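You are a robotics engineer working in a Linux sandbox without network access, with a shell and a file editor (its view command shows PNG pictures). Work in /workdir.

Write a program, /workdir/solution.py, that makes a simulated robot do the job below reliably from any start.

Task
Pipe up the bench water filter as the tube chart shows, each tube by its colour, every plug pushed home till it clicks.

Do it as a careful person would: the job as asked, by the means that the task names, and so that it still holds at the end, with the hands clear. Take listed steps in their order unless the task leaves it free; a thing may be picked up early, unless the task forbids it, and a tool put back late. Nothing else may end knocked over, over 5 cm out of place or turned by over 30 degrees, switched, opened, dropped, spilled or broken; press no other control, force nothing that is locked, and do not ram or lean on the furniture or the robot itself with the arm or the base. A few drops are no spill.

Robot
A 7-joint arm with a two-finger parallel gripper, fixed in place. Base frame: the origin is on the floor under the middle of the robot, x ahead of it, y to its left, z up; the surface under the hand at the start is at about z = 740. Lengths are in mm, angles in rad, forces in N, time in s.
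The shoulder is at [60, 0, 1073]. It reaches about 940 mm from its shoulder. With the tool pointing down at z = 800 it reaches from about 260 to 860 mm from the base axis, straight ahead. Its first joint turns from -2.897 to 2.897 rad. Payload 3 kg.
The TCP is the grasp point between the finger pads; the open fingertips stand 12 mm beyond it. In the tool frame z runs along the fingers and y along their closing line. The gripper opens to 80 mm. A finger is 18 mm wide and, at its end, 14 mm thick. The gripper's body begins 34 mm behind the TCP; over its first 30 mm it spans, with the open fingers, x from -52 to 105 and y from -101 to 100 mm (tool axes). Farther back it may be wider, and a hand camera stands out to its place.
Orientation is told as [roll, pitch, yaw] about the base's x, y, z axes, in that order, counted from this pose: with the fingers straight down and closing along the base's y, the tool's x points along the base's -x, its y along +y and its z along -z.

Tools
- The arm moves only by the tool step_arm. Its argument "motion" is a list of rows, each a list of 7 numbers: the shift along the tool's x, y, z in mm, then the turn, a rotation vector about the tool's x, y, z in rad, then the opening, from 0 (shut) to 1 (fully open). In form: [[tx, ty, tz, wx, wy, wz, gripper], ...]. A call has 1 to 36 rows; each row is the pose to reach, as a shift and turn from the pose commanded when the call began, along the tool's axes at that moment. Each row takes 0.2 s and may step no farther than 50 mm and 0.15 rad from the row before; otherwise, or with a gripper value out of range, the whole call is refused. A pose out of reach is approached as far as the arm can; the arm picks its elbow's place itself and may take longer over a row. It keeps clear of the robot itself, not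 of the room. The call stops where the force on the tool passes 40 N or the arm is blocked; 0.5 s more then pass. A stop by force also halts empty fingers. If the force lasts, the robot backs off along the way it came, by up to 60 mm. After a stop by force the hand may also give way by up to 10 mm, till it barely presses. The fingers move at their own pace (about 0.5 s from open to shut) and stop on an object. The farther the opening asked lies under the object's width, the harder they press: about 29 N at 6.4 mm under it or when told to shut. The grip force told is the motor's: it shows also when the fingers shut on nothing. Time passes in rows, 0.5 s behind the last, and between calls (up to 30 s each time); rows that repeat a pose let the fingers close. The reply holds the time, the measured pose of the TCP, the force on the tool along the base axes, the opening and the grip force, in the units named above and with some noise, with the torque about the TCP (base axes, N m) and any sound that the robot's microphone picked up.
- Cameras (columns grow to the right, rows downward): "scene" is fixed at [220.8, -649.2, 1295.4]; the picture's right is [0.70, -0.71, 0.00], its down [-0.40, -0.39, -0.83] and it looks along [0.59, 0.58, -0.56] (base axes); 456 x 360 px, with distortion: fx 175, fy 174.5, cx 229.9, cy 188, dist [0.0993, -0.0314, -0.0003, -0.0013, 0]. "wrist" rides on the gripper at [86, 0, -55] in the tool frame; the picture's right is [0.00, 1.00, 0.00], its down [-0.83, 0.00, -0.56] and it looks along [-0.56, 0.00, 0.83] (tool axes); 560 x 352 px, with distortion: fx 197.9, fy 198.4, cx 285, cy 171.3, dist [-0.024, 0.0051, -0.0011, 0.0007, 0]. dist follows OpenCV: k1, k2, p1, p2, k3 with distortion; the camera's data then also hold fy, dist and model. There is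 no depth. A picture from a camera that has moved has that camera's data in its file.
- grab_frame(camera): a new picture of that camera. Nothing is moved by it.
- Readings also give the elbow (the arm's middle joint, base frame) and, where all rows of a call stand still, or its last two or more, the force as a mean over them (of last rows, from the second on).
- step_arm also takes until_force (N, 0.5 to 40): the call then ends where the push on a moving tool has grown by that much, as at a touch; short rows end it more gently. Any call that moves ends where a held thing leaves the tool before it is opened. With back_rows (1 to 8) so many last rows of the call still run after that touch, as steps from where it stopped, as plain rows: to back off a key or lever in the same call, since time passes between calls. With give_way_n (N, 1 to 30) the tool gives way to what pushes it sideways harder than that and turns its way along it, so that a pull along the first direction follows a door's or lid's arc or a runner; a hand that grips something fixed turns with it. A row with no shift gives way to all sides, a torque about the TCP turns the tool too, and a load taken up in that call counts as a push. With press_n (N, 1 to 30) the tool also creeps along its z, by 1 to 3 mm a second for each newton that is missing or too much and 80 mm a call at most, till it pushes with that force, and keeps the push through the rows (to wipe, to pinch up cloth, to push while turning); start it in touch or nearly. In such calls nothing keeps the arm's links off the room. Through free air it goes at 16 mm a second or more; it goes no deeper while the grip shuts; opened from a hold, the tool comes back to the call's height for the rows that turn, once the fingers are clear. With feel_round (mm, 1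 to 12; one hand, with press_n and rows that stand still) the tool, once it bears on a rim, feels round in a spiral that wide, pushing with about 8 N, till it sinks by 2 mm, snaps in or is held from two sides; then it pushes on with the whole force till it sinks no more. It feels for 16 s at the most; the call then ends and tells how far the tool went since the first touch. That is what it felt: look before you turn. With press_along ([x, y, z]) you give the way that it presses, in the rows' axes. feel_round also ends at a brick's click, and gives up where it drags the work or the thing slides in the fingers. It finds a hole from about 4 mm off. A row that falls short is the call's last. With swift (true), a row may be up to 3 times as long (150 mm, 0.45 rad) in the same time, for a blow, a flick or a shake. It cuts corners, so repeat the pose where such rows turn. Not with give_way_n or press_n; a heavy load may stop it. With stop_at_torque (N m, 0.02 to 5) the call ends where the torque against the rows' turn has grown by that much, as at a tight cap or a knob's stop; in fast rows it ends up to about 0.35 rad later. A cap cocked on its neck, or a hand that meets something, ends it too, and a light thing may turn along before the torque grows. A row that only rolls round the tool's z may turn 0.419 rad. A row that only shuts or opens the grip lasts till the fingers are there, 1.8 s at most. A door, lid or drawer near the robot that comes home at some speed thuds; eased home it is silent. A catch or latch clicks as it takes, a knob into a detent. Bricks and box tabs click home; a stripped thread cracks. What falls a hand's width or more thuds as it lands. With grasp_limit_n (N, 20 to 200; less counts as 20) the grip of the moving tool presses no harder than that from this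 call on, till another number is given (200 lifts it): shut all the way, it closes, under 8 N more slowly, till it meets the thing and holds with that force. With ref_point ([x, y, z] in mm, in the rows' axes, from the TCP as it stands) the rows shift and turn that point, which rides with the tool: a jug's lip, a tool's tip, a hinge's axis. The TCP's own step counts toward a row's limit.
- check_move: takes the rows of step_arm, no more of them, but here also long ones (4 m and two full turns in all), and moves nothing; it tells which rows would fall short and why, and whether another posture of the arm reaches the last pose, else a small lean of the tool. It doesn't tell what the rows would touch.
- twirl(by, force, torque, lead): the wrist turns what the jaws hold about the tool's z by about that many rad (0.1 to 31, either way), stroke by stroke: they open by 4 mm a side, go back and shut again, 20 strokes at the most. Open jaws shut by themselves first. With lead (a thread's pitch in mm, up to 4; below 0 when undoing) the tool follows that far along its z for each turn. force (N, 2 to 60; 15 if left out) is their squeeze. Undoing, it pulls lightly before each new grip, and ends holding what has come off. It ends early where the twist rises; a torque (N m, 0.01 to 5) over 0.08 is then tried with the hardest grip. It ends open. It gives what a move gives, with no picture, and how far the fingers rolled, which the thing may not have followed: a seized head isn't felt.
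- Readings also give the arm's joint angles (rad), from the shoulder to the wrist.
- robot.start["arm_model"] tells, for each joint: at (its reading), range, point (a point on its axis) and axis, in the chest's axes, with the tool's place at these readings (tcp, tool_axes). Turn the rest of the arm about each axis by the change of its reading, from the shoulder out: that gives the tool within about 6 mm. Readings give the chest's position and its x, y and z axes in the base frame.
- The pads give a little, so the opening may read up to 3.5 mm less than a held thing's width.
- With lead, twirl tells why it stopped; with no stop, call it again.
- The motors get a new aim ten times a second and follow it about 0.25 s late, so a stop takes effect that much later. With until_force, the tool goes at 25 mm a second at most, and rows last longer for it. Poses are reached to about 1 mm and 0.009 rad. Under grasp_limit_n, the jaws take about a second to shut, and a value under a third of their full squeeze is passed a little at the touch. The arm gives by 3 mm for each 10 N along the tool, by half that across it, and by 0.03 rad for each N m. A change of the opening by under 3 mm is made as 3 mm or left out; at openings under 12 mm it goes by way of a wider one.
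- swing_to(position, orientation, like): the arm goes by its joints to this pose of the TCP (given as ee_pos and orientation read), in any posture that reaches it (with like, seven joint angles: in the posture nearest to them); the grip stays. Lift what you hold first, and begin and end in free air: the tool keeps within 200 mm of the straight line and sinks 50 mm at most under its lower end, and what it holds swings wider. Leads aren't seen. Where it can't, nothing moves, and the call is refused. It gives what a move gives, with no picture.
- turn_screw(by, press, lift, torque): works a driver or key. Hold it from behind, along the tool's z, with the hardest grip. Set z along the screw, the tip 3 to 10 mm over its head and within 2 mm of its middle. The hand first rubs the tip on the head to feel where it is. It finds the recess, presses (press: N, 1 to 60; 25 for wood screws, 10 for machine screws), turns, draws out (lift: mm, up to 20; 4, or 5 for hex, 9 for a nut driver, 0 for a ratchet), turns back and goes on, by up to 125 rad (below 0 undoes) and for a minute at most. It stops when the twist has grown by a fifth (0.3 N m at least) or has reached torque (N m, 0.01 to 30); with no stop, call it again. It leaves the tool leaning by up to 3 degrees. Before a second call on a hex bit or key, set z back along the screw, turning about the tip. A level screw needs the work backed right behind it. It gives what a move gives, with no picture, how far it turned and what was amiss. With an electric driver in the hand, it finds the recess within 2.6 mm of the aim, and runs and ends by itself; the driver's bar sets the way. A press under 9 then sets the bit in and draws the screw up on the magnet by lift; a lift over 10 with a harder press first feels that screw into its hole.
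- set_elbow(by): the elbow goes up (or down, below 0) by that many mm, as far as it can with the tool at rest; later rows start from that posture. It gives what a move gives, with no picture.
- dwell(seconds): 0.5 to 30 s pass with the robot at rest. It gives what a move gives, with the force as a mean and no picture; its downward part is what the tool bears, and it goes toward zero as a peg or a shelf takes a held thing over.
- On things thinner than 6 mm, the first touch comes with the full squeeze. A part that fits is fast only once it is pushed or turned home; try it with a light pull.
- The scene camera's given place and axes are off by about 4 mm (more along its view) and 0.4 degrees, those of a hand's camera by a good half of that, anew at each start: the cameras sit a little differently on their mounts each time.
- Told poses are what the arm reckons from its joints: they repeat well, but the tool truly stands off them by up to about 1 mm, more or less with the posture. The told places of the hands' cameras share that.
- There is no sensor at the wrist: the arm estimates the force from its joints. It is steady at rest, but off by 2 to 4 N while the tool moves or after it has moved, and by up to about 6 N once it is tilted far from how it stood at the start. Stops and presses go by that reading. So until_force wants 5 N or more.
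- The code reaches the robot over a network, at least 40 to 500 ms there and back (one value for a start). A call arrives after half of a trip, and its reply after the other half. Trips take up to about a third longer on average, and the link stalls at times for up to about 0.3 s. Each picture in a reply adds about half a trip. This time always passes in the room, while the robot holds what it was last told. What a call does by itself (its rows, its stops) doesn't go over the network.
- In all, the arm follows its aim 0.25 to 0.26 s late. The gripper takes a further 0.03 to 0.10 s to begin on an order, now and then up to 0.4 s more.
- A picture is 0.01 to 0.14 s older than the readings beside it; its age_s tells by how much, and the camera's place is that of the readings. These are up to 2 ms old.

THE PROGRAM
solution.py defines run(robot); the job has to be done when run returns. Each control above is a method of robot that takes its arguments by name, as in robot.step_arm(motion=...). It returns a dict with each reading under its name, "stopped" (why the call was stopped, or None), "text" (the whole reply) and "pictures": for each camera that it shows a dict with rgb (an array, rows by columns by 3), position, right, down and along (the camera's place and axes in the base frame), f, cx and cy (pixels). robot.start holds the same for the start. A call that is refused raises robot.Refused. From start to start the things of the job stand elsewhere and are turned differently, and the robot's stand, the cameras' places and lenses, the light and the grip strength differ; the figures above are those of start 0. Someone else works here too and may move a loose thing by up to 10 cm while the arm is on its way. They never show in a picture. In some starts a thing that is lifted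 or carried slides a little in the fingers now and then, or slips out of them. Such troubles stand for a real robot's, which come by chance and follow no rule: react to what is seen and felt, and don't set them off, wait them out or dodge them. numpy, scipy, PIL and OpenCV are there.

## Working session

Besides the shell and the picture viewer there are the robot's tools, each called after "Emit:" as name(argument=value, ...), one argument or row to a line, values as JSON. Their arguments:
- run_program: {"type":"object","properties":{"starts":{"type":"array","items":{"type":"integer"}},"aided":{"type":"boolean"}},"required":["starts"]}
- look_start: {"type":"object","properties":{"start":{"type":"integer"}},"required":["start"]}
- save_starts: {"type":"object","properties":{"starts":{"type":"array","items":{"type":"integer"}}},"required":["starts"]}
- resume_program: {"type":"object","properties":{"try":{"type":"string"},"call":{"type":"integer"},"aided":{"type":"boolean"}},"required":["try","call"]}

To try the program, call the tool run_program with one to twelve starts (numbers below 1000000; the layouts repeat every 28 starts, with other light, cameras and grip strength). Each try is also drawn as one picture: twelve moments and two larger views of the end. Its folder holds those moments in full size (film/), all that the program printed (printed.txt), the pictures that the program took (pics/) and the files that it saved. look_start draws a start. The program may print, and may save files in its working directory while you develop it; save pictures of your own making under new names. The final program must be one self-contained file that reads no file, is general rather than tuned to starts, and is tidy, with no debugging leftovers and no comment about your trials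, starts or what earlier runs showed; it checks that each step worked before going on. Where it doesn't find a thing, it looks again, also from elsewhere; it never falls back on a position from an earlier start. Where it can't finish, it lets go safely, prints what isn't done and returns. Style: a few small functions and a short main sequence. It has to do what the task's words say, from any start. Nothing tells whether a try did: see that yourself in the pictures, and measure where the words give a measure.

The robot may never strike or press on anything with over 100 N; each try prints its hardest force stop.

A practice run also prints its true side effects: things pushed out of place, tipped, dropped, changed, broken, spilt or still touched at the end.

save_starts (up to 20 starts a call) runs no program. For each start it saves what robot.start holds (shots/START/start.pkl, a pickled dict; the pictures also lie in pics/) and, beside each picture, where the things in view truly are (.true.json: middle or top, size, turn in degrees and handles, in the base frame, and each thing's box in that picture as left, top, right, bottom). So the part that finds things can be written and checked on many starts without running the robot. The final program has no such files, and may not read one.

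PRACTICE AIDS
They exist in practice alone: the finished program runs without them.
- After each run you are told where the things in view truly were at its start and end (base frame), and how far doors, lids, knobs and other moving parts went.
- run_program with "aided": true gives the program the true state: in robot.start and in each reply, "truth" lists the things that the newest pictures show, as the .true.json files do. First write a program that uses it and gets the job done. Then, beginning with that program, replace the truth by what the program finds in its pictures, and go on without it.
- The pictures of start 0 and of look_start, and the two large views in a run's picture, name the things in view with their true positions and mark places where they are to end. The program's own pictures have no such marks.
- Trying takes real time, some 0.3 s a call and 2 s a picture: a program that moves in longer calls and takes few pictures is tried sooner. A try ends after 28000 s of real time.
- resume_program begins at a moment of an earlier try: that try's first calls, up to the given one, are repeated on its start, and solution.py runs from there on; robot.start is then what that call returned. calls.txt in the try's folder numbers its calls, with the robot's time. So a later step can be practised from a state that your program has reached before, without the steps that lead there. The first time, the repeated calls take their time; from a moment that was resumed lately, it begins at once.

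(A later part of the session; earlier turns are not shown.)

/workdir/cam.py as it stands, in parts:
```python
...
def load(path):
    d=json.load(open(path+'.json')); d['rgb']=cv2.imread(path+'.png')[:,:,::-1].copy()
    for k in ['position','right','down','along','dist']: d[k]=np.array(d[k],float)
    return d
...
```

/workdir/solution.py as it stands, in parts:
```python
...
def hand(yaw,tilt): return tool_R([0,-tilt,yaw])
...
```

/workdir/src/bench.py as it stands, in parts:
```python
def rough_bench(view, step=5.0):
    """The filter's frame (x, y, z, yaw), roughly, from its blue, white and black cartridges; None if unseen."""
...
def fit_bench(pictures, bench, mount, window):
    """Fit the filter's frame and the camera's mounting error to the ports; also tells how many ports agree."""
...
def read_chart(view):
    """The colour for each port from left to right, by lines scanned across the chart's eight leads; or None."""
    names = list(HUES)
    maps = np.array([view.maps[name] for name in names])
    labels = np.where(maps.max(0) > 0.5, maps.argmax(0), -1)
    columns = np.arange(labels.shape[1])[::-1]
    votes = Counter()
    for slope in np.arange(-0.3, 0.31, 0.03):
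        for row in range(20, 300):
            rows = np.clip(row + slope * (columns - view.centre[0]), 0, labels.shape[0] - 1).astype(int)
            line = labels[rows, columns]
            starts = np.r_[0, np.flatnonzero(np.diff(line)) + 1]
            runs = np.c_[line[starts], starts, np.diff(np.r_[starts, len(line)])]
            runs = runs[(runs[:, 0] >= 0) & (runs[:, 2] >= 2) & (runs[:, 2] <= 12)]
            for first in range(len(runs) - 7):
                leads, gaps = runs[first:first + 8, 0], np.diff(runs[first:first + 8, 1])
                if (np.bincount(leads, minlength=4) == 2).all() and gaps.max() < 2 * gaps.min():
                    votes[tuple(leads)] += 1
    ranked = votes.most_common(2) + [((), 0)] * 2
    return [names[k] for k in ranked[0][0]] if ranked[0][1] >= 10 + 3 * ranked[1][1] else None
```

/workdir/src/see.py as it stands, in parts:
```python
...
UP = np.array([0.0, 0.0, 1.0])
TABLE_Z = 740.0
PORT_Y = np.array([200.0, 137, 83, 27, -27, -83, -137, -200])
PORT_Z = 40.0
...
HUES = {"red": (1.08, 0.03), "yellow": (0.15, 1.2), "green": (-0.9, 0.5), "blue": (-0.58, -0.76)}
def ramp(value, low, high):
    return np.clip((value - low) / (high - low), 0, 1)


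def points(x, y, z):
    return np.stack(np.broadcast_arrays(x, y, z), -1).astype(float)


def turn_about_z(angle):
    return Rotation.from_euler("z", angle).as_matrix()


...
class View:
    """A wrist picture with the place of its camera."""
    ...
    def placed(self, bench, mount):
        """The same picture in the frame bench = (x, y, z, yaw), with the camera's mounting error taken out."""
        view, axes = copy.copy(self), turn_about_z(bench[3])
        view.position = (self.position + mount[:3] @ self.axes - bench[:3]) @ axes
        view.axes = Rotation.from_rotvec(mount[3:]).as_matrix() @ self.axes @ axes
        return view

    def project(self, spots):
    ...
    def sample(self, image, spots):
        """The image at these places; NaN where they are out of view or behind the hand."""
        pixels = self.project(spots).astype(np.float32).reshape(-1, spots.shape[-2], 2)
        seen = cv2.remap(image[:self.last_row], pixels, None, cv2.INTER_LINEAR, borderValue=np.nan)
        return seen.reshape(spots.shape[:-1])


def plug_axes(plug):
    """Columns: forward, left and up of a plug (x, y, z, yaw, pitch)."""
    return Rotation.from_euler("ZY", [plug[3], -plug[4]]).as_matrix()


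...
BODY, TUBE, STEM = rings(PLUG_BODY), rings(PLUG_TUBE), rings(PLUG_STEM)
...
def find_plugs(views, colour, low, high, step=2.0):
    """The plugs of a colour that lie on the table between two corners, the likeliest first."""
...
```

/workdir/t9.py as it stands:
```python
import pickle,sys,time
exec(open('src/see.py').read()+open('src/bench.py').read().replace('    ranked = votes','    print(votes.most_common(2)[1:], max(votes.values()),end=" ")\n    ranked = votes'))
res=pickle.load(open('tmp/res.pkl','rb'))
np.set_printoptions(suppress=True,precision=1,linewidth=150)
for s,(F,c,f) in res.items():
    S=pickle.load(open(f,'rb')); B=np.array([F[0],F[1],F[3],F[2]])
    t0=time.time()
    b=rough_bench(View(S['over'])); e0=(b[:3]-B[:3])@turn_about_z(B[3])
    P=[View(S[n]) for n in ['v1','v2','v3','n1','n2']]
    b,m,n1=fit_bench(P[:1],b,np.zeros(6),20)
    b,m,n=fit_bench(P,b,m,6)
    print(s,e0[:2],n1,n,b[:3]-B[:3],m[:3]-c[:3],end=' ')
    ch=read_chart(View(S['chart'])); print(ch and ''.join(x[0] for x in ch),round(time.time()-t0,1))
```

View /workdir/tmp/m.png

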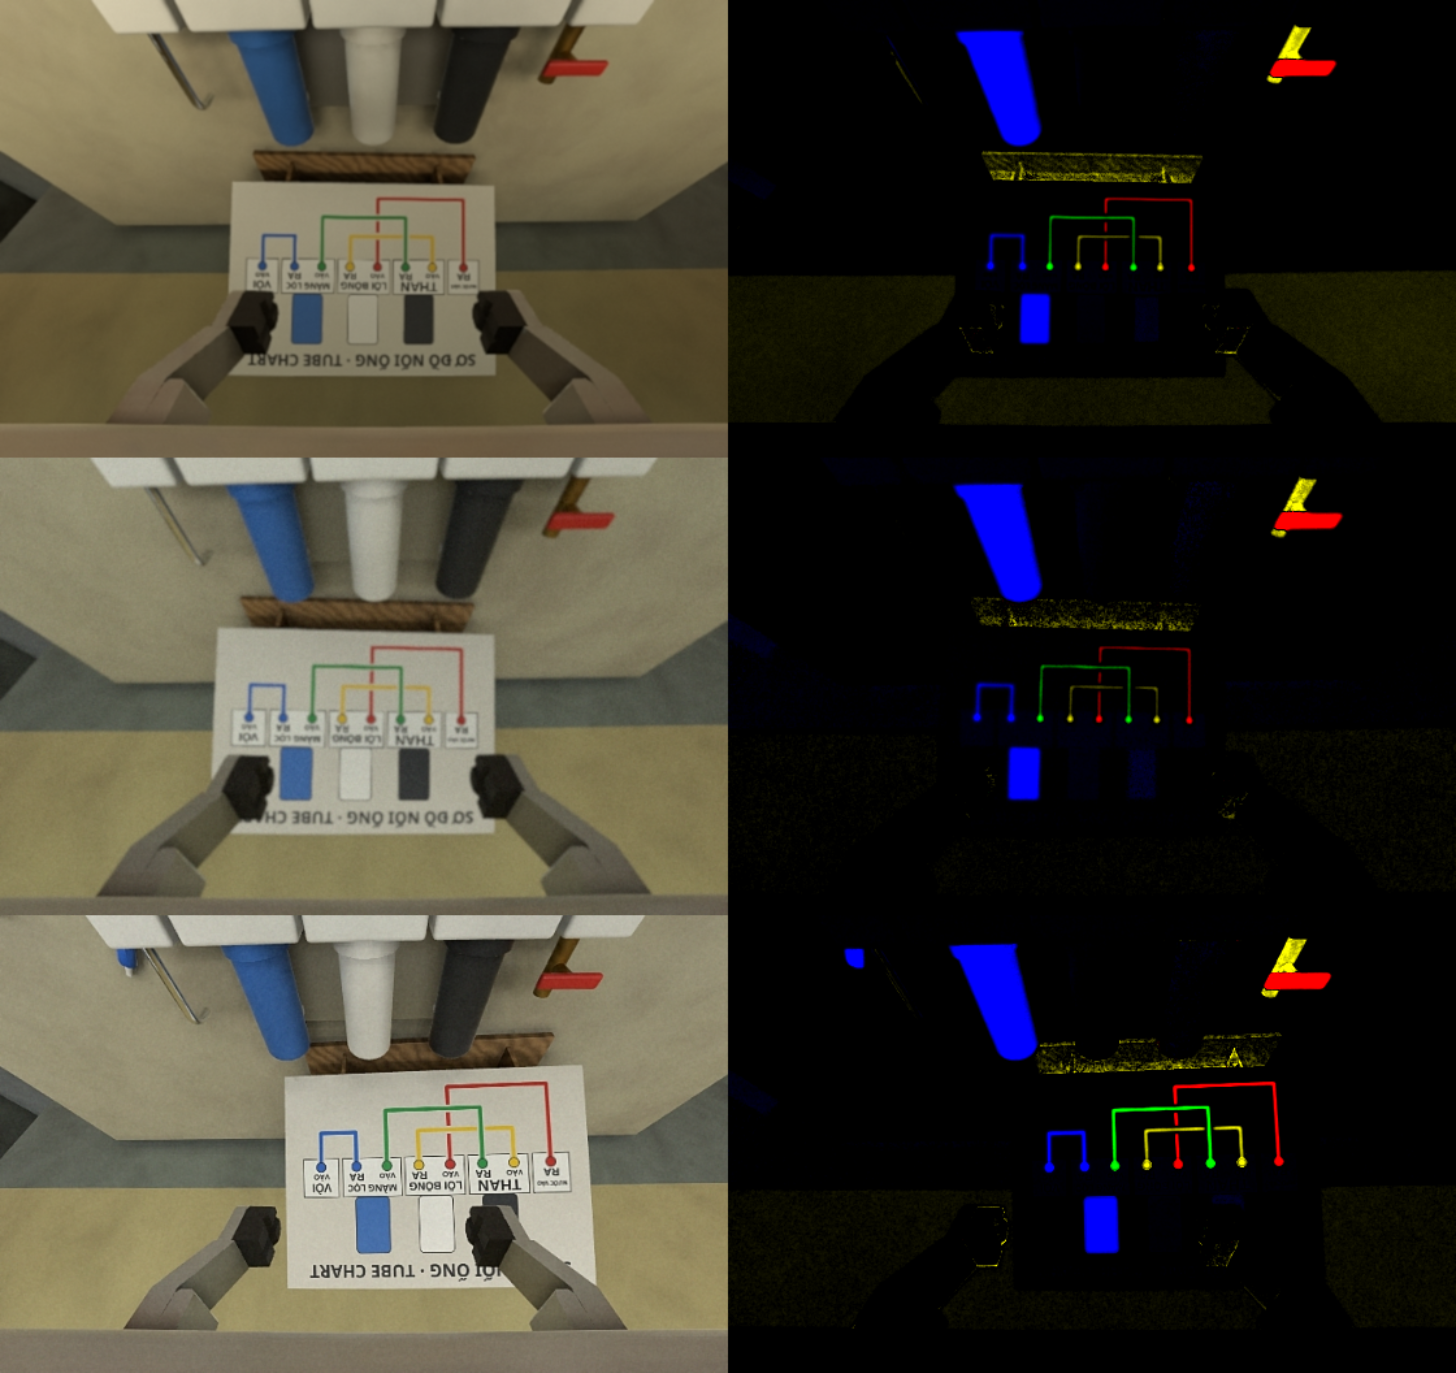

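```bash
cd /workdir; python - <<'E'
s=open('src/bench.py').read()
s=s.replace('''    maps = np.array([view.maps[name] for name in names])
    labels = np.where(maps.max(0) > 0.5, maps.argmax(0), -1)
''','''    thin = np.array([cv2.morphologyEx(cv2.blur(view.maps[name], (2, 3)), cv2.MORPH_TOPHAT, np.ones((1, 13))) for name in names])
    labels = np.where(thin.max(0) > 0.17, thin.argmax(0), -1)
''').replace(" & (runs[:, 2] >= 2) & (runs[:, 2] <= 12)]"," & (runs[:, 2] >= 2)]")
open('src/bench.py','w').write(s)
E
python t9.py | cut -d']' -f4-
cat runs/005_start0/calls.txt | sed -n 8,30p | cut -c1-260; python - <<'E'
import pickle
L=pickle.load(open('/workdir/runs/006_start0/log.pkl','rb'))
seen=set()
for o in L:
    if o.get('stopped') or 'heard' in o or 'the tool went since the first touch' in o:
        k=(str(o.get('stopped'))[:25],'heard' in o,'the tool went since the first touch' in o)
        if k not in seen: seen.add(k); print(repr(o.get('stopped')),repr(o.get('heard')),o['text'][:900],'\n---')
E
```

```text
 [] 89 rygrygbb 1.2
 [] 198 rygrygbb 1.2
 [] 84 rygrygbb 1.2
 [] 160 rygrygbb 1.2
 [] 195 rygrygbb 1.1
 [] 195 rygrygbb 1.1
 [] 15 rygrygbb 1.1
 [] 198 rygrygbb 1.1
 [] 192 rygrygbb 1.1
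 [] 127 rygrygbb 1.1
 [] 186 rygrygbb 1.1
 [] 181 rygrygbb 1.1
 [] 169 rygrygbb 1.1
 [] 176 rygrygbb 1.1
 [] 193 rygrygbb 1.1
 [] 200 rygrygbb 1.1
 [] 197 rygrygbb 1.1
 [] 193 rygrygbb 1.1
 [] 196 rygrygbb 1.1
 [] 201 rygrygbb 1.1
 [] 183 rygrygbb 1.1
 [] 133 rygrygbb 1.1
 [] 184 rygrygbb 1.1
 [] 181 rygrygbb 1.1
8 7.8 s step_arm
9 7.8 s grab_frame
10 9.0 s step_arm
11 9.0 s grab_frame
12 10.4 s step_arm
13 11.2 s step_arm
14 11.2 s grab_frame
15 13.0 s step_arm
16 13.0 s grab_frame
17 14.2 s step_arm
18 15.4 s step_arm
19 16.5 s step_arm
20 16.6 s grab_frame
21 18.0 s step_arm
22 19.4 s step_arm
23 20.5 s step_arm
24 20.6 s grab_frame
25 21.8 s step_arm
26 22.9 s step_arm
27 24.1 s step_arm
28 24.1 s grab_frame
29 25.3 s step_arm
30 26.4 s step_arm
"stopped in row 8: the force on the tool changed by as much as was asked; the commanded pose now lies on the row's line, as far along as the tool got" None t: 28.3
ee_pos: [596.2, 32.0, 785.8]
orientation: [0.0, -0.264, -0.002]
ft_force: [-0.2, -0.8, 0.1]
torque: [0.11, 0.13, -0.1]
width: 15.2
grip_force: 29.2
joint angles: [-0.106, 0.499, 0.066, 2.356, -0.632, 0.031, 0.578]
elbow: [283.1, -17.9, 1311.0]
joints allow a turn about the tool's z of: [2.967, -4.712]
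chest position: [0.1, 0.0, 1073.1]
chest axes: [[1.0, 0.0, 0.0], [0.0, 1.0, 0.0], [0.0, 0.0, 1.0]]
stopped in row 8: the force on the tool changed by as much as was asked; the commanded pose now lies on the row's line, as far along as the tool got 
---
"stopped in row 9: the force on the tool changed by as much as was asked; the commanded pose now lies on the row's line, as far along as the tool got" None t: 32.5
ee_pos: [600.8, 34.4, 786.4]
orientation: [0.0, -0.264, -0.003]
ft_force: [1.1, -3.7, 0.7]
torque: [0.1, 0.05, -0.06]
width: 15.2
grip_force: 29.2
joint angles: [-0.101, 0.504, 0.07, 2.342, -0.621, 0.04, 0.578]
elbow: [284.2, -16.9, 1310.0]
joints allow a turn about the tool's z of: [2.967, -4.712]
chest position: [0.1, -0.1, 1073.1]
chest axes: [[1.0, 0.0, 0.0], [0.0, 1.0, 0.0001], [0.0, -0.0001, 1.0]]
stopped in row 9: the force on the tool changed by as much as was asked; the commanded pose now lies on the row's line, as far along as the tool got 
---
"stopped in row 7: the force on the tool changed by as much as was asked; the commanded pose now lies on the row's line, as far along as the tool got" None t: 36.5
ee_pos: [595.9, 30.2, 785.8]
orientation: [0.0, -0.264, -0.002]
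ft_force: [-0.4, 0.0, 0.6]
torque: [-0.13, 0.03, -0.13]
width: 15.2
grip_force: 29.0
joint angles: [-0.106, 0.497, 0.065, 2.358, -0.625, 0.028, 0.569]
elbow: [283.2, -18.0, 1311.1]
joints allow a turn about the tool's z of: [2.967, -4.712]
chest position: [0.1, 0.0, 1073.1]
chest axes: [[1.0, 0.0, 0.0], [0.0, 1.0, 0.0], [0.0, 0.0, 1.0]]
stopped in row 7: the force on the tool changed by as much as was asked; the commanded pose now lies on the row's line, as far along as the tool got 
---
'stopped in row 3: it sank and bears again, or is held from two sides; the commanded pose is now the measured one' 'snap' t: 82.7
ee_pos: [612.2, 34.3, 786.7]
orientation: [-0.005, -0.232, 0.002]
ft_force: [-1.4, -0.2, -1.5]
mean force: [-7.67, -1.83, -0.73]
torque: [-0.26, -0.06, -0.18]
width: 15.2
grip_force: 29.5
joint angles: [-0.14, 0.518, 0.126, 2.3, -0.539, 0.112, 0.49]
elbow: [286.9, -21.0, 1306.9]
joints allow a turn about the tool's z of: [2.793, -4.538]
the tool went since the first touch: [15.5, -1.4, -1.5]
chest position: [0.2, 0.0, 1073.1]
chest axes: [[1.0, 0.0, -0.0001], [0.0, 1.0, 0.0], [0.0001, 0.0, 1.0]]
heard: snap
stopped in row 3: it sank and bears again, or is held from two sides; the commanded pose is now the measured one 
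---
"stopped in row 5: the force on the tool changed by as much as was asked; the commanded pose now lies on the row's line, as far along as the tool got" None t: 84.3
ee_pos: [612.2, 34.3, 786.7]
orientation: [-0.005, -0.232, 0.002]
ft_force: [-0.8, 0.2, -0.3]
torque: [-0.26, -0.12, -0.15]
width: 15.2
grip_force: 28.8
joint angles: [-0.138, 0.518, 0.124, 2.3, -0.539, 0.11, 0.492]
elbow: [286.9, -21.0, 1306.9]
joints allow a turn about the tool's z of: [2.793, -4.538]
chest position: [0.1, 0.0, 1073.1]
chest axes: [[1.0, 0.0, 0.0], [0.0, 1.0, 0.0], [0.0, 0.0, 1.0]]
stopped in row 5: the force on the tool changed by as much as was asked; the commanded pose now lies on the row's line, as far along as the tool got 
---
"stopped in row 11: the force on the tool changed by as much as was asked; the commanded pose now lies on the row's line, as far along as the tool got" None t: 95.6
ee_pos: [600.6, -139.3, 775.0]
orientation: [0.0, -0.005, 0.0]
ft_force: [1.6, 0.0, 1.7]
torque: [-0.04, 0.17, -0.01]
width: 33.2
grip_force: 0.0
joint angles: [-0.534, 0.578, 0.253, 2.154, -0.323, 0.44, -0.028]
elbow: [276.9, -104.1, 1294.0]
joints allow a turn about the tool's z of: [2.967, -4.014]
chest position: [0.1, 0.0, 1073.1]
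chest axes: [[1.0, 0.0, 0.0], [0.0, 1.0, 0.0], [0.0, 0.0, 1.0]]
stopped in row 11: the force on the tool changed by as much as was asked; the commanded pose now lies on the row's line, as far along as the tool got 
---
"stopped in row 13: the force on the tool changed by as much as was asked; the commanded pose now lies on the row's line, as far along as the tool got" None t: 109.4
ee_pos: [615.2, -140.4, 770.5]
orientation: [0.002, -0.176, -0.001]
ft_force: [0.1, 0.7, 1.0]
torque: [-0.24, 0.05, -0.16]
width: 33.2
grip_force: 0.1
joint angles: [-0.518, 0.599, 0.216, 2.203, -0.318, 0.195, -0.04]
elbow: [280.9, -106.3, 1288.0]
joints allow a turn about the tool's z of: [3.142, -4.189]
chest position: [0.1, 0.0, 1073.1]
chest axes: [[1.0, 0.0, 0.0], [0.0, 1.0, 0.0], [0.0, 0.0, 1.0]]
stopped in row 13: the force on the tool changed by as much as was asked; the commanded pose now lies on the row's line, as far along as the tool got 
---
"stopped in row 14: the force on the tool changed by as much as was asked; the commanded pose now lies on the row's line, as far along as the tool got" None t: 130.0
ee_pos: [615.6, -139.8, 768.9]
orientation: [0.002, -0.262, 0.0]
ft_force: [1.1, 0.1, 2.0]
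torque: [-0.21, 0.19, -0.2]
width: 33.2
grip_force: 0.0
joint angles: [-0.499, 0.606, 0.19, 2.244, -0.293, 0.056, -0.065]
elbow: [284.1, -104.2, 1285.9]
joints allow a turn about the tool's z of: [3.142, -4.189]
chest position: [0.1, 0.0, 1073.1]
chest axes: [[1.0, 0.0, 0.0], [0.0, 1.0, 0.0], [0.0, 0.0, 1.0]]
stopped in row 14: the force on the tool changed by as much as was asked; the commanded pose now lies on the row's line, as far along as the tool got 
---
"stopped in row 15: the force on the tool changed by as much as was asked; the commanded pose now lies on the row's line, as far along as the tool got" None t: 140.4
ee_pos: [590.0, -139.9, 762.1]
orientation: [0.002, -0.267, 0.002]
ft_force: [-1.5, -0.2, -0.6]
torque: [-0.04, -0.12, -0.08]
width: 33.2
grip_force: 0.0
joint angles: [-0.501, 0.588, 0.169, 2.323, -0.291, -0.012, -0.08]
elbow: [280.1, -104.0, 1291.0]
joints allow a turn about the tool's z of: [3.316, -4.363]
chest position: [0.1, 0.0, 1073.1]
chest axes: [[1.0, 0.0, 0.0], [0.0, 1.0, 0.0], [0.0, 0.0, 1.0]]
stopped in row 15: the force on the tool changed by as much as was asked; the commanded pose now lies on the row's line, as far along as the tool got 
---
```

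```bash
cd /workdir; cat > src/act.py <<'E'


FINGERS_DOWN = np.diag([-1.0, 1.0, -1.0])
TRAVEL_Z, CARRY_Z, CARRY_X = 115.0, 70.0, -62.0
GRIP_OFFSET = np.array([-7.0, 0.0, 7.0])
PLUG_TIP, PLUG_SHOULDER = 25.0, 9.0
TILT = 0.22


class Setback(Exception):
    """A step did not work out; the bench has to be looked at anew."""


def hand_axes(yaw, tilt):
    """The tool's axes with the fingers down, leaning forward by tilt."""
    return Rotation.from_euler("xyz", [0, -tilt, yaw]).as_matrix() @ FINGERS_DOWN


class Arm:
    """The robot, moved and read in the filter's frame: x into its face, y to the left, z up from the table."""

    def __init__(self, robot):
        self.robot, self.reply = robot, robot.start
        self.bench, self.mount = np.zeros(4), np.zeros(6)
        self.opening = 80.0
        self.aim = self.pose()

    def pose(self):
        back = turn_about_z(-self.bench[3])
        axes = Rotation.from_euler("xyz", self.reply["orientation"]).as_matrix() @ FINGERS_DOWN
        return back @ (self.reply["ee_pos"] - self.bench[:3]), back @ axes

    def adopt(self, bench):
        turn = turn_about_z(self.bench[3] - bench[3])
        shift = turn_about_z(-bench[3]) @ (self.bench[:3] - bench[:3])
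        self.bench, self.aim = bench, (turn @ self.aim[0] + shift, turn @ self.aim[1])

    def move(self, position=None, axes=None, opening=None, step=40, hold=0, **guards):
        """Go straight to a pose; tells whether the hand got there."""
        start, start_axes = self.aim
        position = start if position is None else np.array(position, float)
        axes = start_axes if axes is None else axes
        self.opening = self.opening if opening is None else opening
        way = np.r_[(position - start) @ start_axes, Rotation.from_matrix(start_axes.T @ axes).as_rotvec()]
        count = int(np.clip(np.ceil(max(np.linalg.norm(way[:3]) / step, np.linalg.norm(way[3:]) / 0.12)), 1, 36 - hold))
        rows = [[*(way * min(k / count, 1)).tolist(), self.opening / 80] for k in range(1, count + hold + 1)]
        self.reply = self.robot.step_arm(motion=rows, **guards)
        arrived = not self.reply["stopped"] and np.linalg.norm(self.pose()[0] - position) < 4
        self.aim = (position, axes) if arrived and "press_n" not in guards else self.pose()
        return arrived

    def shift(self, x, y, z, **options):
        return self.move(self.aim[0] + (x, y, z), **options)

    def travel(self, position, axes, opening=None):
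        """Go to a pose with the empty hand, keeping above the filter on the way."""
        if self.aim[0][2] < TRAVEL_Z - 5:
            self.move([*self.aim[0][:2], TRAVEL_Z], step=25)
        return self.move([*position[:2], max(position[2], TRAVEL_Z)], axes, opening)

    def picture(self):
        return View(self.robot.grab_frame(camera="wrist")["pictures"]["wrist"])

    def look(self):
        return self.picture().placed(self.bench, self.mount)

    def picture_from(self, x, y, z, yaw, tilt):
        self.travel((x, y, z), hand_axes(yaw, tilt))
        return self.picture()


def locate_filter(arm):
    """Find the filter from high up, then measure it by its ports; the arm works in its frame from there on."""
    ahead = np.clip(np.arctan2(arm.aim[0][1], arm.aim[0][0]), 0, 0.7)
    for bearing in ahead + np.array([0, 0.5, -0.5, 1.0, -1.0, 0.2]):
        arm.adopt(np.array([0, 0, TABLE_Z, bearing]))
        bench = rough_bench(arm.picture_from(330, 0, 400, 0, 0.2))
        if bench is None:
            continue
        arm.adopt(bench)
        pictures = [arm.picture_from(-260, 0, 190, 0, 0.3)]
        bench, mount, seen = fit_bench(pictures, bench, np.zeros(6), 20)
        if seen < 6:
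            continue
        arm.adopt(bench)
        for pose in (-170, 170, 150, -0.7, 0.3), (-140, 90, 115, 0, TILT), (-140, -90, 115, 0, TILT), (-170, -170, 150, 0.7, 0.3):
            pictures.append(arm.picture_from(*pose))
        bench, arm.mount, seen = fit_bench(pictures, bench, mount, 6)
        if seen >= 12:
            return arm.adopt(bench)
    raise Setback("the filter was not found")


def learn_chart(arm):
    for pose in (-40, 0, 330, 0, 0.4), (0, 60, 330, 0, 0.45), (0, -60, 330, 0, 0.45), (-120, 0, 300, 0, 0.55):
        chart = read_chart(arm.picture_from(*pose))
        if chart:
            return chart
    raise Setback("the chart could not be read")


def survey(arm):
    """Three views of the table in front of the filter, from the nearer side to the other."""
    side = 1 if arm.aim[0][1] > 0 else -1
    poses = (-130, 250 * side, 260, 0, -0.1), (-240, 0, 220, 0, 0.2), (-130, -250 * side, 260, 0, -0.1)
    return [arm.picture_from(*pose).placed(arm.bench, arm.mount) for pose in poses]


def block(xs, ys, zs):
    return np.stack(np.meshgrid(xs, ys, zs), -1).reshape(-1, 3)


HAND = np.vstack([block([-9, 9], np.arange(-30, 31, 10), [12]), block([-9, 9], np.arange(-45, 46, 10), [-15]),
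                  block([-20, 0, 20], np.arange(-100, 101, 10), [-34, -50, -65]),
                  block([-52, -36], [-15, 0, 15], [-45, -65]), block([60, 80, 105], [-30, -10, 10, 30], [-40, -65])])


def clearance(position, axes, filled):
    """The gap between the hand and the filter, the chart and the plugs in their ports."""
    boxes = [((0, -230, -50), (200, 230, 81)), ((215, -300, -50), (500, 300, 290))]
    boxes += [((-31, PORT_Y[k] - 8, -50), (0, PORT_Y[k] + 8, PORT_Z + 8)) for k in filled]
    low, high = np.array(boxes).transpose(1, 0, 2)
    spots = (position + HAND @ axes.T)[:, None]
    return np.maximum(low - spots, spots - high).max(2).min()


def clutter(views, colour, spots):
    """How surely something lies at each spot: a tube of one other colour shows there in all views."""
    shown = np.array([[view.sample(view.maps[name], spots) for name in HUES] for view in views])
    anything = np.nan_to_num(shown.max(1), nan=1.0).min(0)
    other = np.nanmean(np.nan_to_num(shown[:, [name != colour for name in HUES]], nan=0.5), 0).max(0)
    return ramp(anything, 0.3, 0.7) * ramp(other, 0.5, 0.7)


def plan_grasp(views, colour, plug, filled):
    """The grasp (cost, position, axes, opening) that disturbs the least; None where the hand has no room."""
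    level = turn_about_z(plug[3])
    position = plug[:3] + plug_axes(plug) @ GRIP_OFFSET
    position[2] = max(position[2] - 1, 15)
    tilts = [tilt for tilt in (TILT + np.clip(plug[4], -0.08, 0.08), 0.3, 0.36)
             if clearance(position, hand_axes(plug[3], tilt), filled) > 3]
    if not tilts or abs(plug[3]) > 2.2:
        return None
    xs, ys, zs = np.arange(-10, 34, 2.0), np.arange(-40, 41, 2.0), np.arange(-13, 36, 2.0)
    spots = position + points(xs[:, None, None], ys[None, :, None], zs[None, None, :]) @ level.T
    taken = clutter(views, colour, spots)
    above = taken[:, abs(ys) < 6][..., zs > 0].max((1, 2)).mean()
    beside = taken[xs < 13].max(2).mean(0)
    options = []
    for opening, aside in (32, 0), (26, 0), (32, 4), (32, -4), (26, 2), (26, -2):
        under = beside[(abs(ys - aside) > opening / 2 - 1) & (abs(ys - aside) < opening / 2 + 16)].sum()
        between = beside[abs(ys - aside) <= opening / 2 - 1].sum()
        cost = 0.3 * under + 0.6 * between + 4 * above + 0.02 * (32 - opening) + 0.03 * abs(aside)
        options.append((cost, position + aside * level[:, 1], hand_axes(plug[3], tilts[0]), opening))
    return min(options, key=lambda option: option[0])


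def in_frame(plug, position, axes):
    """A plug's pose, given the place and axes of it."""
    forward = axes @ plug[:, 0]
    return np.r_[position + axes @ plug[:, 1], np.arctan2(forward[1], forward[0]), np.arcsin(forward[2])]


def seen_in_hand(arm, colour, held):
    """Measure how the plug sits in the fingers: its direction and its middle as columns, in the tool's axes."""
    if not 12 < arm.reply["width"] < 19:
        raise Setback("the plug is not in the fingers")
    view, (position, axes) = arm.look(), arm.pose()
    view.last_row = 320
    plug = in_frame(held, position, axes)
    for _ in range(2):
        plug, error = fit_plug([view], colour, plug, np.array([0.3, 2, 4, 0.05, 0.15]))
    if error > 0.12:
        raise Setback("the plug sits askew in the fingers")
    return axes.T @ np.c_[plug_axes(plug)[:, 0], plug[:3] - position]


def pick(arm, views, colour, plug, filled):
    """Take the plug by its body and tell how it sits in the hand."""
    _, position, axes, opening = plan_grasp(views, colour, plug, filled)
    if not (arm.travel(position, axes, opening) and arm.move(position + 50 * UP, step=20)):
        raise Setback("the plug is out of reach")
    view = arm.look()
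    closer, error = fit_plug([view], colour, plug, np.array([5, 5, 0.2, 0.2, 0.02]))
    if error > 0.12 or np.linalg.norm(closer[:3] - plug[:3]) > 8:
        raise Setback("the plug has moved")
    grasp = plan_grasp(views + [view], colour, closer, filled)
    if grasp is None:
        raise Setback("there is no room for the hand")
    _, position, axes, opening = grasp
    arm.move(position + 35 * UP, axes, opening, step=15)
    arm.move(position, step=5, until_force=6)
    if arm.pose()[0][2] > position[2] + 6:
        raise Setback("something lies under the fingers")
    arm.move(opening=0, hold=3)
    position, axes = arm.pose()
    return axes.T @ np.c_[plug_axes(closer)[:, 0], closer[:3] - position]


def carry(arm, y, tilt):
    """Lift what is held over the other tubes and bring it before the filter's face."""
    x = min(arm.aim[0][0], CARRY_X)
    for position, axes in ([*arm.aim[0][:2], CARRY_Z], None), ([x, arm.aim[0][1], CARRY_Z], None), ([CARRY_X, y, CARRY_Z], hand_axes(0, tilt)):
        if not arm.move(position, axes, step=20):
            raise Setback("the plug slipped out or its tube is caught")


def push_home(arm, held, port):
    """Line the held plug up with the port, feel it in and push till it clicks."""
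    pitch = in_frame(held, np.zeros(3), hand_axes(0, 0))[4]
    tilt = np.clip(-pitch, 0.15, 0.55)
    axes = hand_axes(0, tilt)
    tip = axes @ held @ (PLUG_TIP, 1)
    if abs(tilt + pitch) > 0.15 or not -14 < tip[2] < 0:
        raise Setback("the plug has slid in the fingers")
    mouth = np.array([0, PORT_Y[port], PORT_Z]) - tip
    for aside in (0, 0, 0), (0, 0, 3), (0, 0, -3):
        arm.move(mouth + aside - (12, 0, 0), axes, step=10)
        arm.shift(22, 0, 0, step=2, until_force=6)
        arm.move(hold=3, press_n=25, feel_round=5, press_along=axes[0].tolist())
        if "snap" in str(arm.reply.get("heard")):
            return
        arm.move([mouth[0] - 12, *arm.aim[0][1:]], step=5)
    raise Setback("the plug did not click")


def let_go(arm):
    arm.move(opening=30, hold=2)
    arm.move([*arm.aim[0][:2], TRAVEL_Z], step=20)


def put_down(arm):
    """Lay whatever is in the fingers on the table, away from the filter."""
    if arm.opening == 0 and arm.reply["width"] > 3:
        if arm.aim[0][2] > 30:
            arm.move([min(arm.aim[0][0], -110), *arm.aim[0][1:]], step=15)
            arm.move([*arm.aim[0][:2], 18], step=5, until_force=6)
    let_go(arm)


def loose_plugs(views, colour, count):
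    plugs = []
    for plug, error, score in sorted(find_plugs(views, colour, (-290, -480), (110, 480)), key=lambda found: found[1]):
        in_port = plug[0] > -35 and abs(plug[1]) < 230 and plug[2] > 25
        if error < 0.08 and not in_port and all(np.linalg.norm(plug[:3] - other[:3]) > 14 for other in plugs):
            plugs.append(plug)
    return plugs[:count]


def loop_over(ports, plug):
    """How nearly the tube between two ports will come to lie over a loose plug, from 0 to 1."""
    left, right = PORT_Y[ports]
    angles = np.linspace(0, np.pi, 30)
    loop = points(-175 + 0.25 * (left - right), 0, 0) * np.sin(angles)[:, None] ** 0.6 + points(0, (left + right + (left - right) * np.cos(angles)) / 2, 0)
    return np.exp(-(np.linalg.norm(loop[:, :2] - plug[:2], axis=1).min() / 30) ** 2)


def choose(views, chart, filled):
    """The next (colour, plug, port): a begun tube first, else the one that is freest and buries the fewest."""
    free = {colour: [k for k in range(8) if chart[k] == colour and k not in filled] for colour in HUES}
    loose = {colour: loose_plugs(views, colour, len(ports)) for colour, ports in free.items() if ports}
    options = []
    for colour, plugs in loose.items():
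        ports = free[colour]
        if len(plugs) == 2:
            left = turn_about_z(np.angle(np.exp(1j * plugs[0][3]) + np.exp(1j * plugs[1][3])))[:, 1]
            plugs.sort(key=lambda plug: -plug[:3] @ left)
        others = [plug for name in loose if name != colour for plug in loose[name]]
        burying = sum(loop_over(ports, plug) for plug in others) + 3 if len(ports) == 2 else 0
        for plug, port in zip(plugs, ports):
            grasp = plan_grasp(views, colour, plug, filled)
            if grasp and len(plugs) == len(ports):
                options.append((grasp[0] + burying - plug[0] / 200, colour, plug, port))
    if not options:
        raise Setback("no plug can be taken")
    return min(options, key=lambda option: option[0])[1:]


def run(robot):
    arm, filled = Arm(robot), set()
    locate_filter(arm)
    chart = learn_chart(arm)
    for _ in range(13):
        try:
            views = survey(arm)
            colour, plug, port = choose(views, chart, filled)
            held = pick(arm, views, colour, plug, filled)
            held = seen_in_hand(arm, colour, held)
            carry(arm, PORT_Y[port], TILT)
            push_home(arm, seen_in_hand(arm, colour, held), port)
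            filled.add(port)
            let_go(arm)
        except Setback as setback:
            print(setback)
            if "no plug" in str(setback):
                break
            put_down(arm)
        if len(filled) == 8:
            break
    survey(arm)
    print(len(filled), "plugs are home")
E
cat > src/dev.py <<'E'


# ---- development logging
import pickle as _pk, time as _time
_LOG, _TXT = [], []
_state = {'n': 0}
np.set_printoptions(suppress=True, precision=2, linewidth=200)
def _say(*a):
    _TXT.append(' '.join(str(x) for x in a))
class _Spy:
    def __init__(s, r): s._r = r; s.start = r.start; s.Refused = r.Refused
    def __getattr__(s, name):
        f = getattr(s._r, name)
        def call(**kw):
            o = f(**kw); _state['n'] += 1
            if name == 'grab_frame':
                _state['pic'] = _state.get('pic', 0) + 1
                p = dict(o['pictures']['wrist']); p['rgb'] = cv2.imencode('.png', p['rgb'])[1]
                arm = _state.get('arm')
                _LOG.append(dict(n=_state['n'], pic=p, truth=o.get('truth'), pose=(o.get('ee_pos'), o.get('orientation')), bench=arm.bench.copy(), mount=arm.mount.copy()))
                _say('  #%d pic %d' % (_state['n'], len(_LOG) - 1))
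            return o
        return call
_move = Arm.move
def _spy_move(s, position=None, axes=None, opening=None, step=40, hold=0, **g):
    _state['arm'] = s
    tgt = s.aim[0] if position is None else np.array(position, float)
    r = _move(s, position, axes, opening, step, hold, **g); o = s.reply
    if g or not r or s.opening == 0 or o.get('heard'):
        p, R = s.pose(); back = turn_about_z(-s.bench[3])
        _say('  #%d t%.0f' % (_state['n'], o['t']), 'to', tgt.round(1), 'at', p.round(1), 'F', (back @ o['ft_force']).round(1), 'w', o['width'], o['grip_force'], {k: v for k, v in g.items() if k != 'press_along'} or '', (o['stopped'] or '')[:75].replace('the force on the tool changed by as much as was asked; th', 'touch'), o.get('heard') or '', o.get('the tool went since the first touch') or '', '' if r else 'NOT')
    return r
Arm.move = _spy_move
def _fmt(x):
    if isinstance(x, np.ndarray): return str(x.T.round(2)).replace('\n', '')
    if isinstance(x, (list, tuple)): return '(' + ', '.join(_fmt(y) for y in x) + ')'
    if isinstance(x, float): return '%.3f' % x
    return str(x)
def _wrap(name, show):
    f = globals()[name]
    def w(*a, **k):
        try: r = f(*a, **k)
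        except Setback as e:
            _say('SETBACK in', name, e); raise
        t = show(a, r)
        if t: _say(name, t)
        return r
    globals()[name] = w
for _n, _s in dict(choose=lambda a, r: _fmt(r), loose_plugs=lambda a, r: a[1] + _fmt(r), pick=lambda a, r: _fmt(r), seen_in_hand=lambda a, r: _fmt(r),
        push_home=lambda a, r: 'ok', carry=lambda a, r: '', learn_chart=lambda a, r: ''.join(c[0] for c in r), fit_bench=lambda a, r: _fmt(r),
        plan_grasp=lambda a, r: '   %s %s ' % (a[1], a[2][:2].round()) + (_fmt((r[0], r[1], r[3])) if r else 'None'),
        fit_plug=lambda a, r: ('   ' + _fmt(r)) if len(a[0]) == 1 else '').items():
    if _n in globals(): _wrap(_n, _s)
_run = run
def run(robot):
    try: _run(_Spy(robot))
    finally:
        open('log.txt', 'w').write('\n'.join(_TXT) + '\n'); _pk.dump(_LOG, open('log.pkl', 'wb'))
E
cat > build.sh <<'E'
cd /workdir; cat src/see.py src/bench.py src/act.py src/dev.py > solution.py; python -m pyflakes solution.py 2>/dev/null; python -c "import solution"
E
sh build.sh
```

```text
(no output)
```

Emit:
run_program(
  starts=[0],
  aided=true,
)

```text
start 0: the program ran to its end; ended at 446 s after 298 calls; force stops 0; side effects: none; picture: runs/010_start0/film.png
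truly, at the start (base frame, mm): red tube middle [405.0, 173.0, 746.0]; red tube plug middle [486.0, 243.0, 748.0], turned -80.0 degrees; red tube plug middle [508.0, 144.0, 749.0], turned -75.0 degrees; yellow tube middle [485.0, 123.0, 744.0]; yellow tube plug middle [579.0, 179.0, 748.0], turned -89.0 degrees; yellow tube plug middle [580.0, 69.0, 748.0], turned -89.0 degrees; green tube middle [415.0, -6.0, 744.0]; green tube plug middle [523.0, 16.0, 748.0], turned -109.0 degrees; green tube plug middle [487.0, -89.0, 748.0], turned -109.0 degrees; blue tube middle [419.0, -336.0, 744.0]; blue tube plug middle [491.0, -253.0, 748.0], turned -71.0 degrees; blue tube plug middle [526.0, -358.0, 748.0], turned -71.0 degrees
truly, at the end (base frame, mm): red tube middle [405.0, 173.0, 746.0]; red tube plug middle [508.0, 144.0, 749.0], turned -75.0 degrees; yellow tube middle [485.0, 123.0, 744.0]; yellow tube plug middle [579.0, 179.0, 748.0], turned -89.0 degrees; yellow tube plug middle [580.0, 69.0, 748.0], turned -89.0 degrees; green tube middle [440.0, -55.0, 744.0]; green tube plug middle [530.0, 33.0, 748.0], turned -75.0 degrees; green tube plug middle [530.0, -145.0, 748.0], turned -108.0 degrees; blue tube middle [518.0, -191.0, 756.0]; blue tube plug middle [595.0, -96.0, 749.0], turned -68.0 degrees; blue tube plug middle [621.0, -250.0, 780.0], turned -90.0 degrees
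the plug sits askew in the fingers
the plug sits askew in the fingers
the plug sits askew in the fingers
the plug slipped out or its tube is caught
the plug did not click
the plug sits askew in the fingers
the plug sits askew in the fingers
the plug sits askew in the fingers
the plug sits askew in the fingers
the plug sits askew in the fingers
the plug sits askew in the fingers
the plug sits askew in the fingers
1 plugs are home
```

```bash
cd /workdir; grep -v plan_grasp runs/010_start0/log.txt | head -130 | cut -c1-230; cat > lp.py <<'E'
import pickle,cv2,sys,glob,numpy as np
def load(run):
    L=pickle.load(open(glob.glob('runs/%s*/log.pkl'%run)[0] if not run.endswith('/') else run+'log.pkl','rb'))
    for e in L: e['pic']['rgb']=cv2.imdecode(e['pic']['rgb'],1)
    return L
if __name__=='__main__':
    L=load('runs/'+sys.argv[1]+'/'); cols=int(sys.argv[2]); sc=float(sys.argv[3]); T=[]
    for k in sys.argv[4:]:
        im=cv2.resize(L[int(k)]['pic']['rgb'][:,:,::-1],None,fx=sc,fy=sc,interpolation=cv2.INTER_CUBIC if sc>1 else cv2.INTER_AREA)
        T.append(cv2.putText(im.copy(),k,(4,18),0,.6,(255,255,255),2))
    while len(T)%cols: T.append(T[0]*0)
    cv2.imwrite('tmp/m.png',np.vstack([np.hstack(T[i:i+cols]) for i in range(0,len(T),cols)]))
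E
```

```text
  #2 pic 0
  #3 t5 to [-260.    0.  190.] at [-270.9   20.3  252.8] F [ 1.  -1.3  0.7] w 80.0 0.0     NOT
  #4 pic 1
fit_bench ([626.99 -48.47 739.88   0.01], [ 0.    0.36 -0.31  0.   -0.   -0.  ], 8)
  #6 pic 2
  #8 pic 3
  #10 pic 4
  #12 pic 5
fit_bench ([627.87 -48.04 739.88   0.  ], [-1.17  0.73  0.21  0.   -0.   -0.  ], 12)
  #14 pic 6
  #16 pic 7
learn_chart rygrygbb
  #18 pic 8
  #20 pic 9
  #22 pic 10
loose_plugs red([-123.67  193.41    9.17    0.27   -0.07], [-145.1   292.76    8.19    0.22   -0.04])
loose_plugs yellow([-50.63 119.59   7.13   0.04  -0.01], [-52.55 229.49   8.13   0.03  -0.  ])
loose_plugs green([-107.62   66.82    6.84   -0.32    0.01], [-142.41  -38.06    5.92   -0.33    0.01])
loose_plugs blue([-102.97 -309.8     7.39    0.33    0.01], [-138.53 -205.17    6.51    0.34   -0.02])
choose (blue, [-102.97 -309.8     7.39    0.33    0.01], 7)
  #25 pic 11
fit_plug    ([-102.73 -309.29    7.35    0.33    0.  ], 0.009)
  #27 t34 to [-109.4 -311.5   15. ] at [-109.7 -313.    16.9] F [ 0.9 -1.1  0.8] w 31.5 0.0 {'until_force': 6}    
  #28 t35 to [-109.4 -311.5   15. ] at [-109.7 -313.    17.1] F [ 1.  -1.3  0.7] w 15.2 29.2     
pick [[-0.98 -0.    0.22] [-5.5   1.27 11.24]]
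  #29 pic 12
fit_plug    ([-102.71 -310.61    6.83    0.33    0.01], 0.101)
fit_plug    ([-102.68 -310.67    6.68    0.33    0.04], 0.106)
seen_in_hand [[-0.98 -0.    0.18] [-4.96 -0.06 11.81]]
  #30 t36 to [-109.4 -311.5   70. ] at [-110.2 -312.7   72.2] F [ 0.6 -0.5 -1. ] w 15.2 28.9     
  #31 t37 to [-109.4 -311.5   70. ] at [-110.  -312.7   72.1] F [ 0.8 -0.4 -0.9] w 15.2 29.2     
  #32 t39 to [ -62. -200.   70.] at [ -62.6 -201.6   71.2] F [ 0.2 -1.6 -0.4] w 15.2 28.8     
  #33 pic 13
fit_plug    ([ -55.11 -201.4    60.83    0.01    0.05], 0.094)
fit_plug    ([ -55.05 -201.38   60.79    0.01    0.06], 0.096)
seen_in_hand [[-0.99  0.    0.16] [-5.08  0.21 11.8 ]]
  #34 t40 to [ -43.9 -200.3   50.9] at [ -43.5 -200.7   52.2] F [ 0.3 -0.5  0. ] w 15.2 28.9     
  #35 t43 to [ -21.9 -200.3   50.9] at [ -29.9 -201.2   51.1] F [-0.7  0.2  0.3] w 15.2 29.0 {'until_force': 6} stopped in row 10: the force on the tool changed by as much as was asked; t   NOT
  #36 t50 to [ -29.9 -201.2   51.1] at [ -14.9 -201.9   49.6] F [-2.3  0.2 -1.2] w 15.2 29.1 {'press_n': 25, 'feel_round': 5} stopped in row 4: it sank and bears again, or is held from two sides; the c snap [15.1, -0.1, -1.6] NOT
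push_home ok
  #40 pic 14
  #42 pic 15
  #44 pic 16
loose_plugs red([-145.36  292.13    8.21    0.22   -0.04], [-124.65  192.85   10.91    0.3    -0.09])
loose_plugs yellow([-52.19 119.33   9.33   0.05  -0.01], [-54.57 228.84  10.68   0.05  -0.03])
loose_plugs green([-143.35  -37.71    7.56   -0.32    0.  ], [-108.75   66.7     8.71   -0.33    0.01])
loose_plugs blue([-55.32 -70.58   8.7    0.34  -0.  ])
choose (blue, [-55.32 -70.58   8.7    0.34  -0.  ], 6)
  #47 pic 17
fit_plug    ([-54.12 -71.76   8.65   0.33  -0.02], 0.013)
  #49 t71 to [-60.6 -74.   15. ] at [-60.4 -73.8  14.5] F [1.5 0.6 1.7] w 30.2 0.0 {'until_force': 6}    
  #50 t72 to [-60.6 -74.   15. ] at [-60.4 -73.8  14.5] F [ 2.  -0.2  0.8] w 15.8 28.8     
pick [[-0.98 -0.    0.22] [-5.26 -0.07  7.05]]
  #51 pic 18
fit_plug    ([-54.19 -71.69   7.8    0.33   0.  ], 0.092)
fit_plug    ([-54.22 -71.7    7.61   0.33   0.03], 0.100)
seen_in_hand [[-0.99  0.    0.17] [-4.98  0.01  8.07]]
  #52 t74 to [-60.6 -74.   70. ] at [-60.7 -73.   69.8] F [ 1.4 -0.2 -0.4] w 15.8 29.1     
  #53 t74 to [-62. -74.  70.] at [-61.  -74.   69.6] F [ 1.4 -0.2 -0.1] w 15.8 28.8     
  #54 t76 to [ -62. -137.   70.] at [ -61.7 -136.4   69.3] F [ 0.   0.1 -0.5] w 15.8 28.8     
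  #55 pic 19
fit_plug    ([ -55.08 -136.42   61.85   -0.01    0.05], 0.117)
fit_plug    ([ -55.06 -136.44   61.69   -0.01    0.06], 0.123)
SETBACK in seen_in_hand the plug sits askew in the fingers
  #56 t78 to [-110. -137.   70.] at [-109.7 -137.    69.4] F [1.4 0.4 1.1] w 15.8 29.2     
  #57 t80 to [-110. -137.   18.] at [-109.4 -137.3   17.6] F [ 1.  -0.9  0.6] w 15.8 29.2 {'until_force': 6}    
  #61 pic 20
  #63 pic 21
  #65 pic 22
loose_plugs red([-145.97  292.69    9.42    0.24   -0.07], [-124.75  193.72   10.56    0.29   -0.09])
loose_plugs yellow([-54.04 229.77   9.63   0.04  -0.02], [-52.04 120.12   8.57   0.04  -0.  ])
loose_plugs green([-108.64   67.46    7.81   -0.33    0.  ], [-143.12  -37.08    6.48   -0.32    0.01])
loose_plugs blue([-35.96 -43.82   8.07   0.41   0.01])
choose (green, [-108.64   67.46    7.81   -0.33    0.  ], 2)
  #68 pic 23
fit_plug    ([-108.85   65.82    7.68   -0.33   -0.03], 0.030)
  #70 t97 to [-115.3   68.    15. ] at [-114.9   68.3   14.5] F [0.8 0.4 0.8] w 32.8 0.1 {'until_force': 6}    
  #71 t99 to [-115.3   68.    15. ] at [-115.    68.3   14.4] F [0.9 0.6 0.7] w 15.2 29.2     
pick [[-0.97  0.    0.22] [-5.18 -0.39  7.91]]
  #72 pic 24
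fit_plug    ([-108.84   66.05    5.18   -0.32   -0.08], 0.114)
fit_plug    ([-108.8    66.04    4.98   -0.32   -0.06], 0.127)
SETBACK in seen_in_hand the plug sits askew in the fingers
  #76 pic 25
  #78 pic 26
  #80 pic 27
loose_plugs red([-145.38  292.62    7.42    0.22   -0.04], [-124.81  193.37   10.45    0.3    -0.09])
loose_plugs yellow([-52.39 120.01   8.92   0.05  -0.01], [-54.71 229.38  10.26   0.05  -0.03])
loose_plugs green([-108.81   67.58    8.16   -0.33    0.01], [-143.41  -37.06    6.85   -0.32    0.01])
loose_plugs blue([-36.37 -43.83   8.45   0.41   0.  ])
choose (green, [-108.81   67.58    8.16   -0.33    0.01], 2)
  #83 pic 28
fit_plug    ([-107.58   65.73    8.05   -0.32   -0.02], 0.025)
  #85 t118 to [-114.1   67.9   15. ] at [-113.7   68.7   14.9] F [ 0.4 -0.1  0.4] w 30.2 0.0 {'until_force': 6}    
  #86 t120 to [-114.1   67.9   15. ] at [-113.7   68.3   14.8] F [ 0.1 -0.7  0.2] w 15.2 29.2     
pick [[-0.98 -0.    0.21] [-5.16 -0.53  7.94]]
  #87 pic 29
fit_plug    ([-107.59   65.74    5.72   -0.31   -0.04], 0.094)
fit_plug    ([-107.56   65.74    5.41   -0.31   -0.01], 0.107)
seen_in_hand [[-0.98  0.    0.2 ] [-4.65 -0.51 10.53]]
  #88 t121 to [-114.1   67.9   70. ] at [-114.6   67.6   68.9] F [ 0.1  0.3 -0.4] w 15.2 28.9     
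  #89 t122 to [-114.1   67.9   70. ] at [-114.7   67.7   68.9] F [ 0.1  0.4 -0.1] w 15.2 29.4     
  #90 t123 to [-62.  83.  70.] at [-61.4  82.9  69.5] F [-0.3  0.9 -0.1] w 15.2 29.4     
  #91 pic 30
fit_plug    ([-54.42  82.57  60.23   0.01   0.04], 0.134)
fit_plug    ([-54.3   82.58  60.14   0.01   0.05], 0.137)
SETBACK in seen_in_hand the plug sits askew in the fingers
  #92 t125 to [-110.   83.   70.] at [-109.8   83.4   69.7] F [ 0.9 -1.5  0.4] w 15.2 28.1     
  #93 t128 to [-110.   83.   18.] at [-110.    82.9   18. ] F [ 0.4 -0.3  1. ] w 15.2 28.9 {'until_force': 6}    
  #97 pic 31
  #99 pic 32
  #101 pic 33
loose_plugs red([-145.02  292.66    7.83    0.22   -0.05], [-124.18  193.34   10.38    0.3    -0.1 ])
loose_plugs yellow([-51.74 119.81   8.96   0.05  -0.01], [-54.13 229.37  10.03   0.05  -0.03])
loose_plugs green([-122.54  -57.78    6.99   -0.33    0.01], [-104.15   84.12    8.66   -0.01   -0.01])
loose_plugs blue([-35.7  -43.95   8.66   0.41  -0.  ])
choose (green, [-104.15   84.12    8.66   -0.01   -0.01], 2)
  #104 pic 34
fit_plug    ([-104.28   82.8     8.52   -0.03   -0.04], 0.029)
  #106 t147 to [-111.   83.   15.] at [-110.8   84.    14.3] F [-1.1 -0.5  0.7] w 30.2 0.0 {'until_force': 6}    
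  #107 t148 to [-111.   83.   15.] at [-110.8   84.    14.5] F [-1.2 -0.6  0.7] w 15.2 28.8     
pick [[-0.98 -0.    0.22] [-5.33 -1.02  7.06]]
  #108 pic 35
fit_plug    ([-104.21   83.54    6.18   -0.01   -0.07], 0.083)
fit_plug    ([-104.1    83.56    5.85   -0.01   -0.03], 0.097)
seen_in_hand [[-0.98  0.02  0.2 ] [-5.01 -0.25  9.73]]
  #109 t150 to [-111.   83.   70.] at [-110.8   83.7   69.1] F [ 0.   0.6 -0.3] w 16.2 0.1     
  #110 t150 to [-111.   83.   70.] at [-111.    83.8   69.3] F [ 0.3  0.4 -0.2] w 0.0 21.6  stopped in row 1: the held thing left the tool; the commanded pose is now t   NOT
SETBACK in carry the plug slipped out or its tube is caught
  #114 pic 36
```

```bash
cd /workdir; cat > t11.py <<'E'
exec(open('src/see.py').read())
from lp import load
L=load('runs/010_start0/')
def draw(im,v,p,k,col=(255,255,255)):
    for part in (BODY,TUBE,STEM):
        uv=(v.project(p[:3]+part@plug_axes(p).T)+.5)*k-.5
        cv2.polylines(im,[cv2.convexHull(np.round(uv).astype(np.int32))],True,col,1,cv2.LINE_AA)
T=[]
for i,col,p in [(12,'blue',[-102.68,-310.67,6.68,.33,.04]),(13,'blue',[-55.05,-201.38,60.79,.01,.06]),(24,'green',[-108.8,66.04,4.98,-.32,-.06]),(30,'green',[-54.3,82.58,60.14,.01,.05])]:
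    e=L[i]; v=View(e['pic']).placed(e['bench'],e['mount']); k=4
    im=cv2.resize(v.rgb[:,:,::-1],None,fx=k,fy=k,interpolation=cv2.INTER_CUBIC); draw(im,v,np.array(p),k)
    m=cv2.cvtColor(cv2.resize((v.maps[col]*255).astype(np.uint8),None,fx=k,fy=k,interpolation=cv2.INTER_CUBIC),cv2.COLOR_GRAY2BGR); draw(m,v,np.array(p),k,(0,0,255))
    T.append(np.vstack([x[170*k:310*k,228*k:338*k] for x in (im,m)]))
cv2.imwrite('tmp/m.png',np.hstack(T))
E
python t11.py
```

```text
(no output)
```

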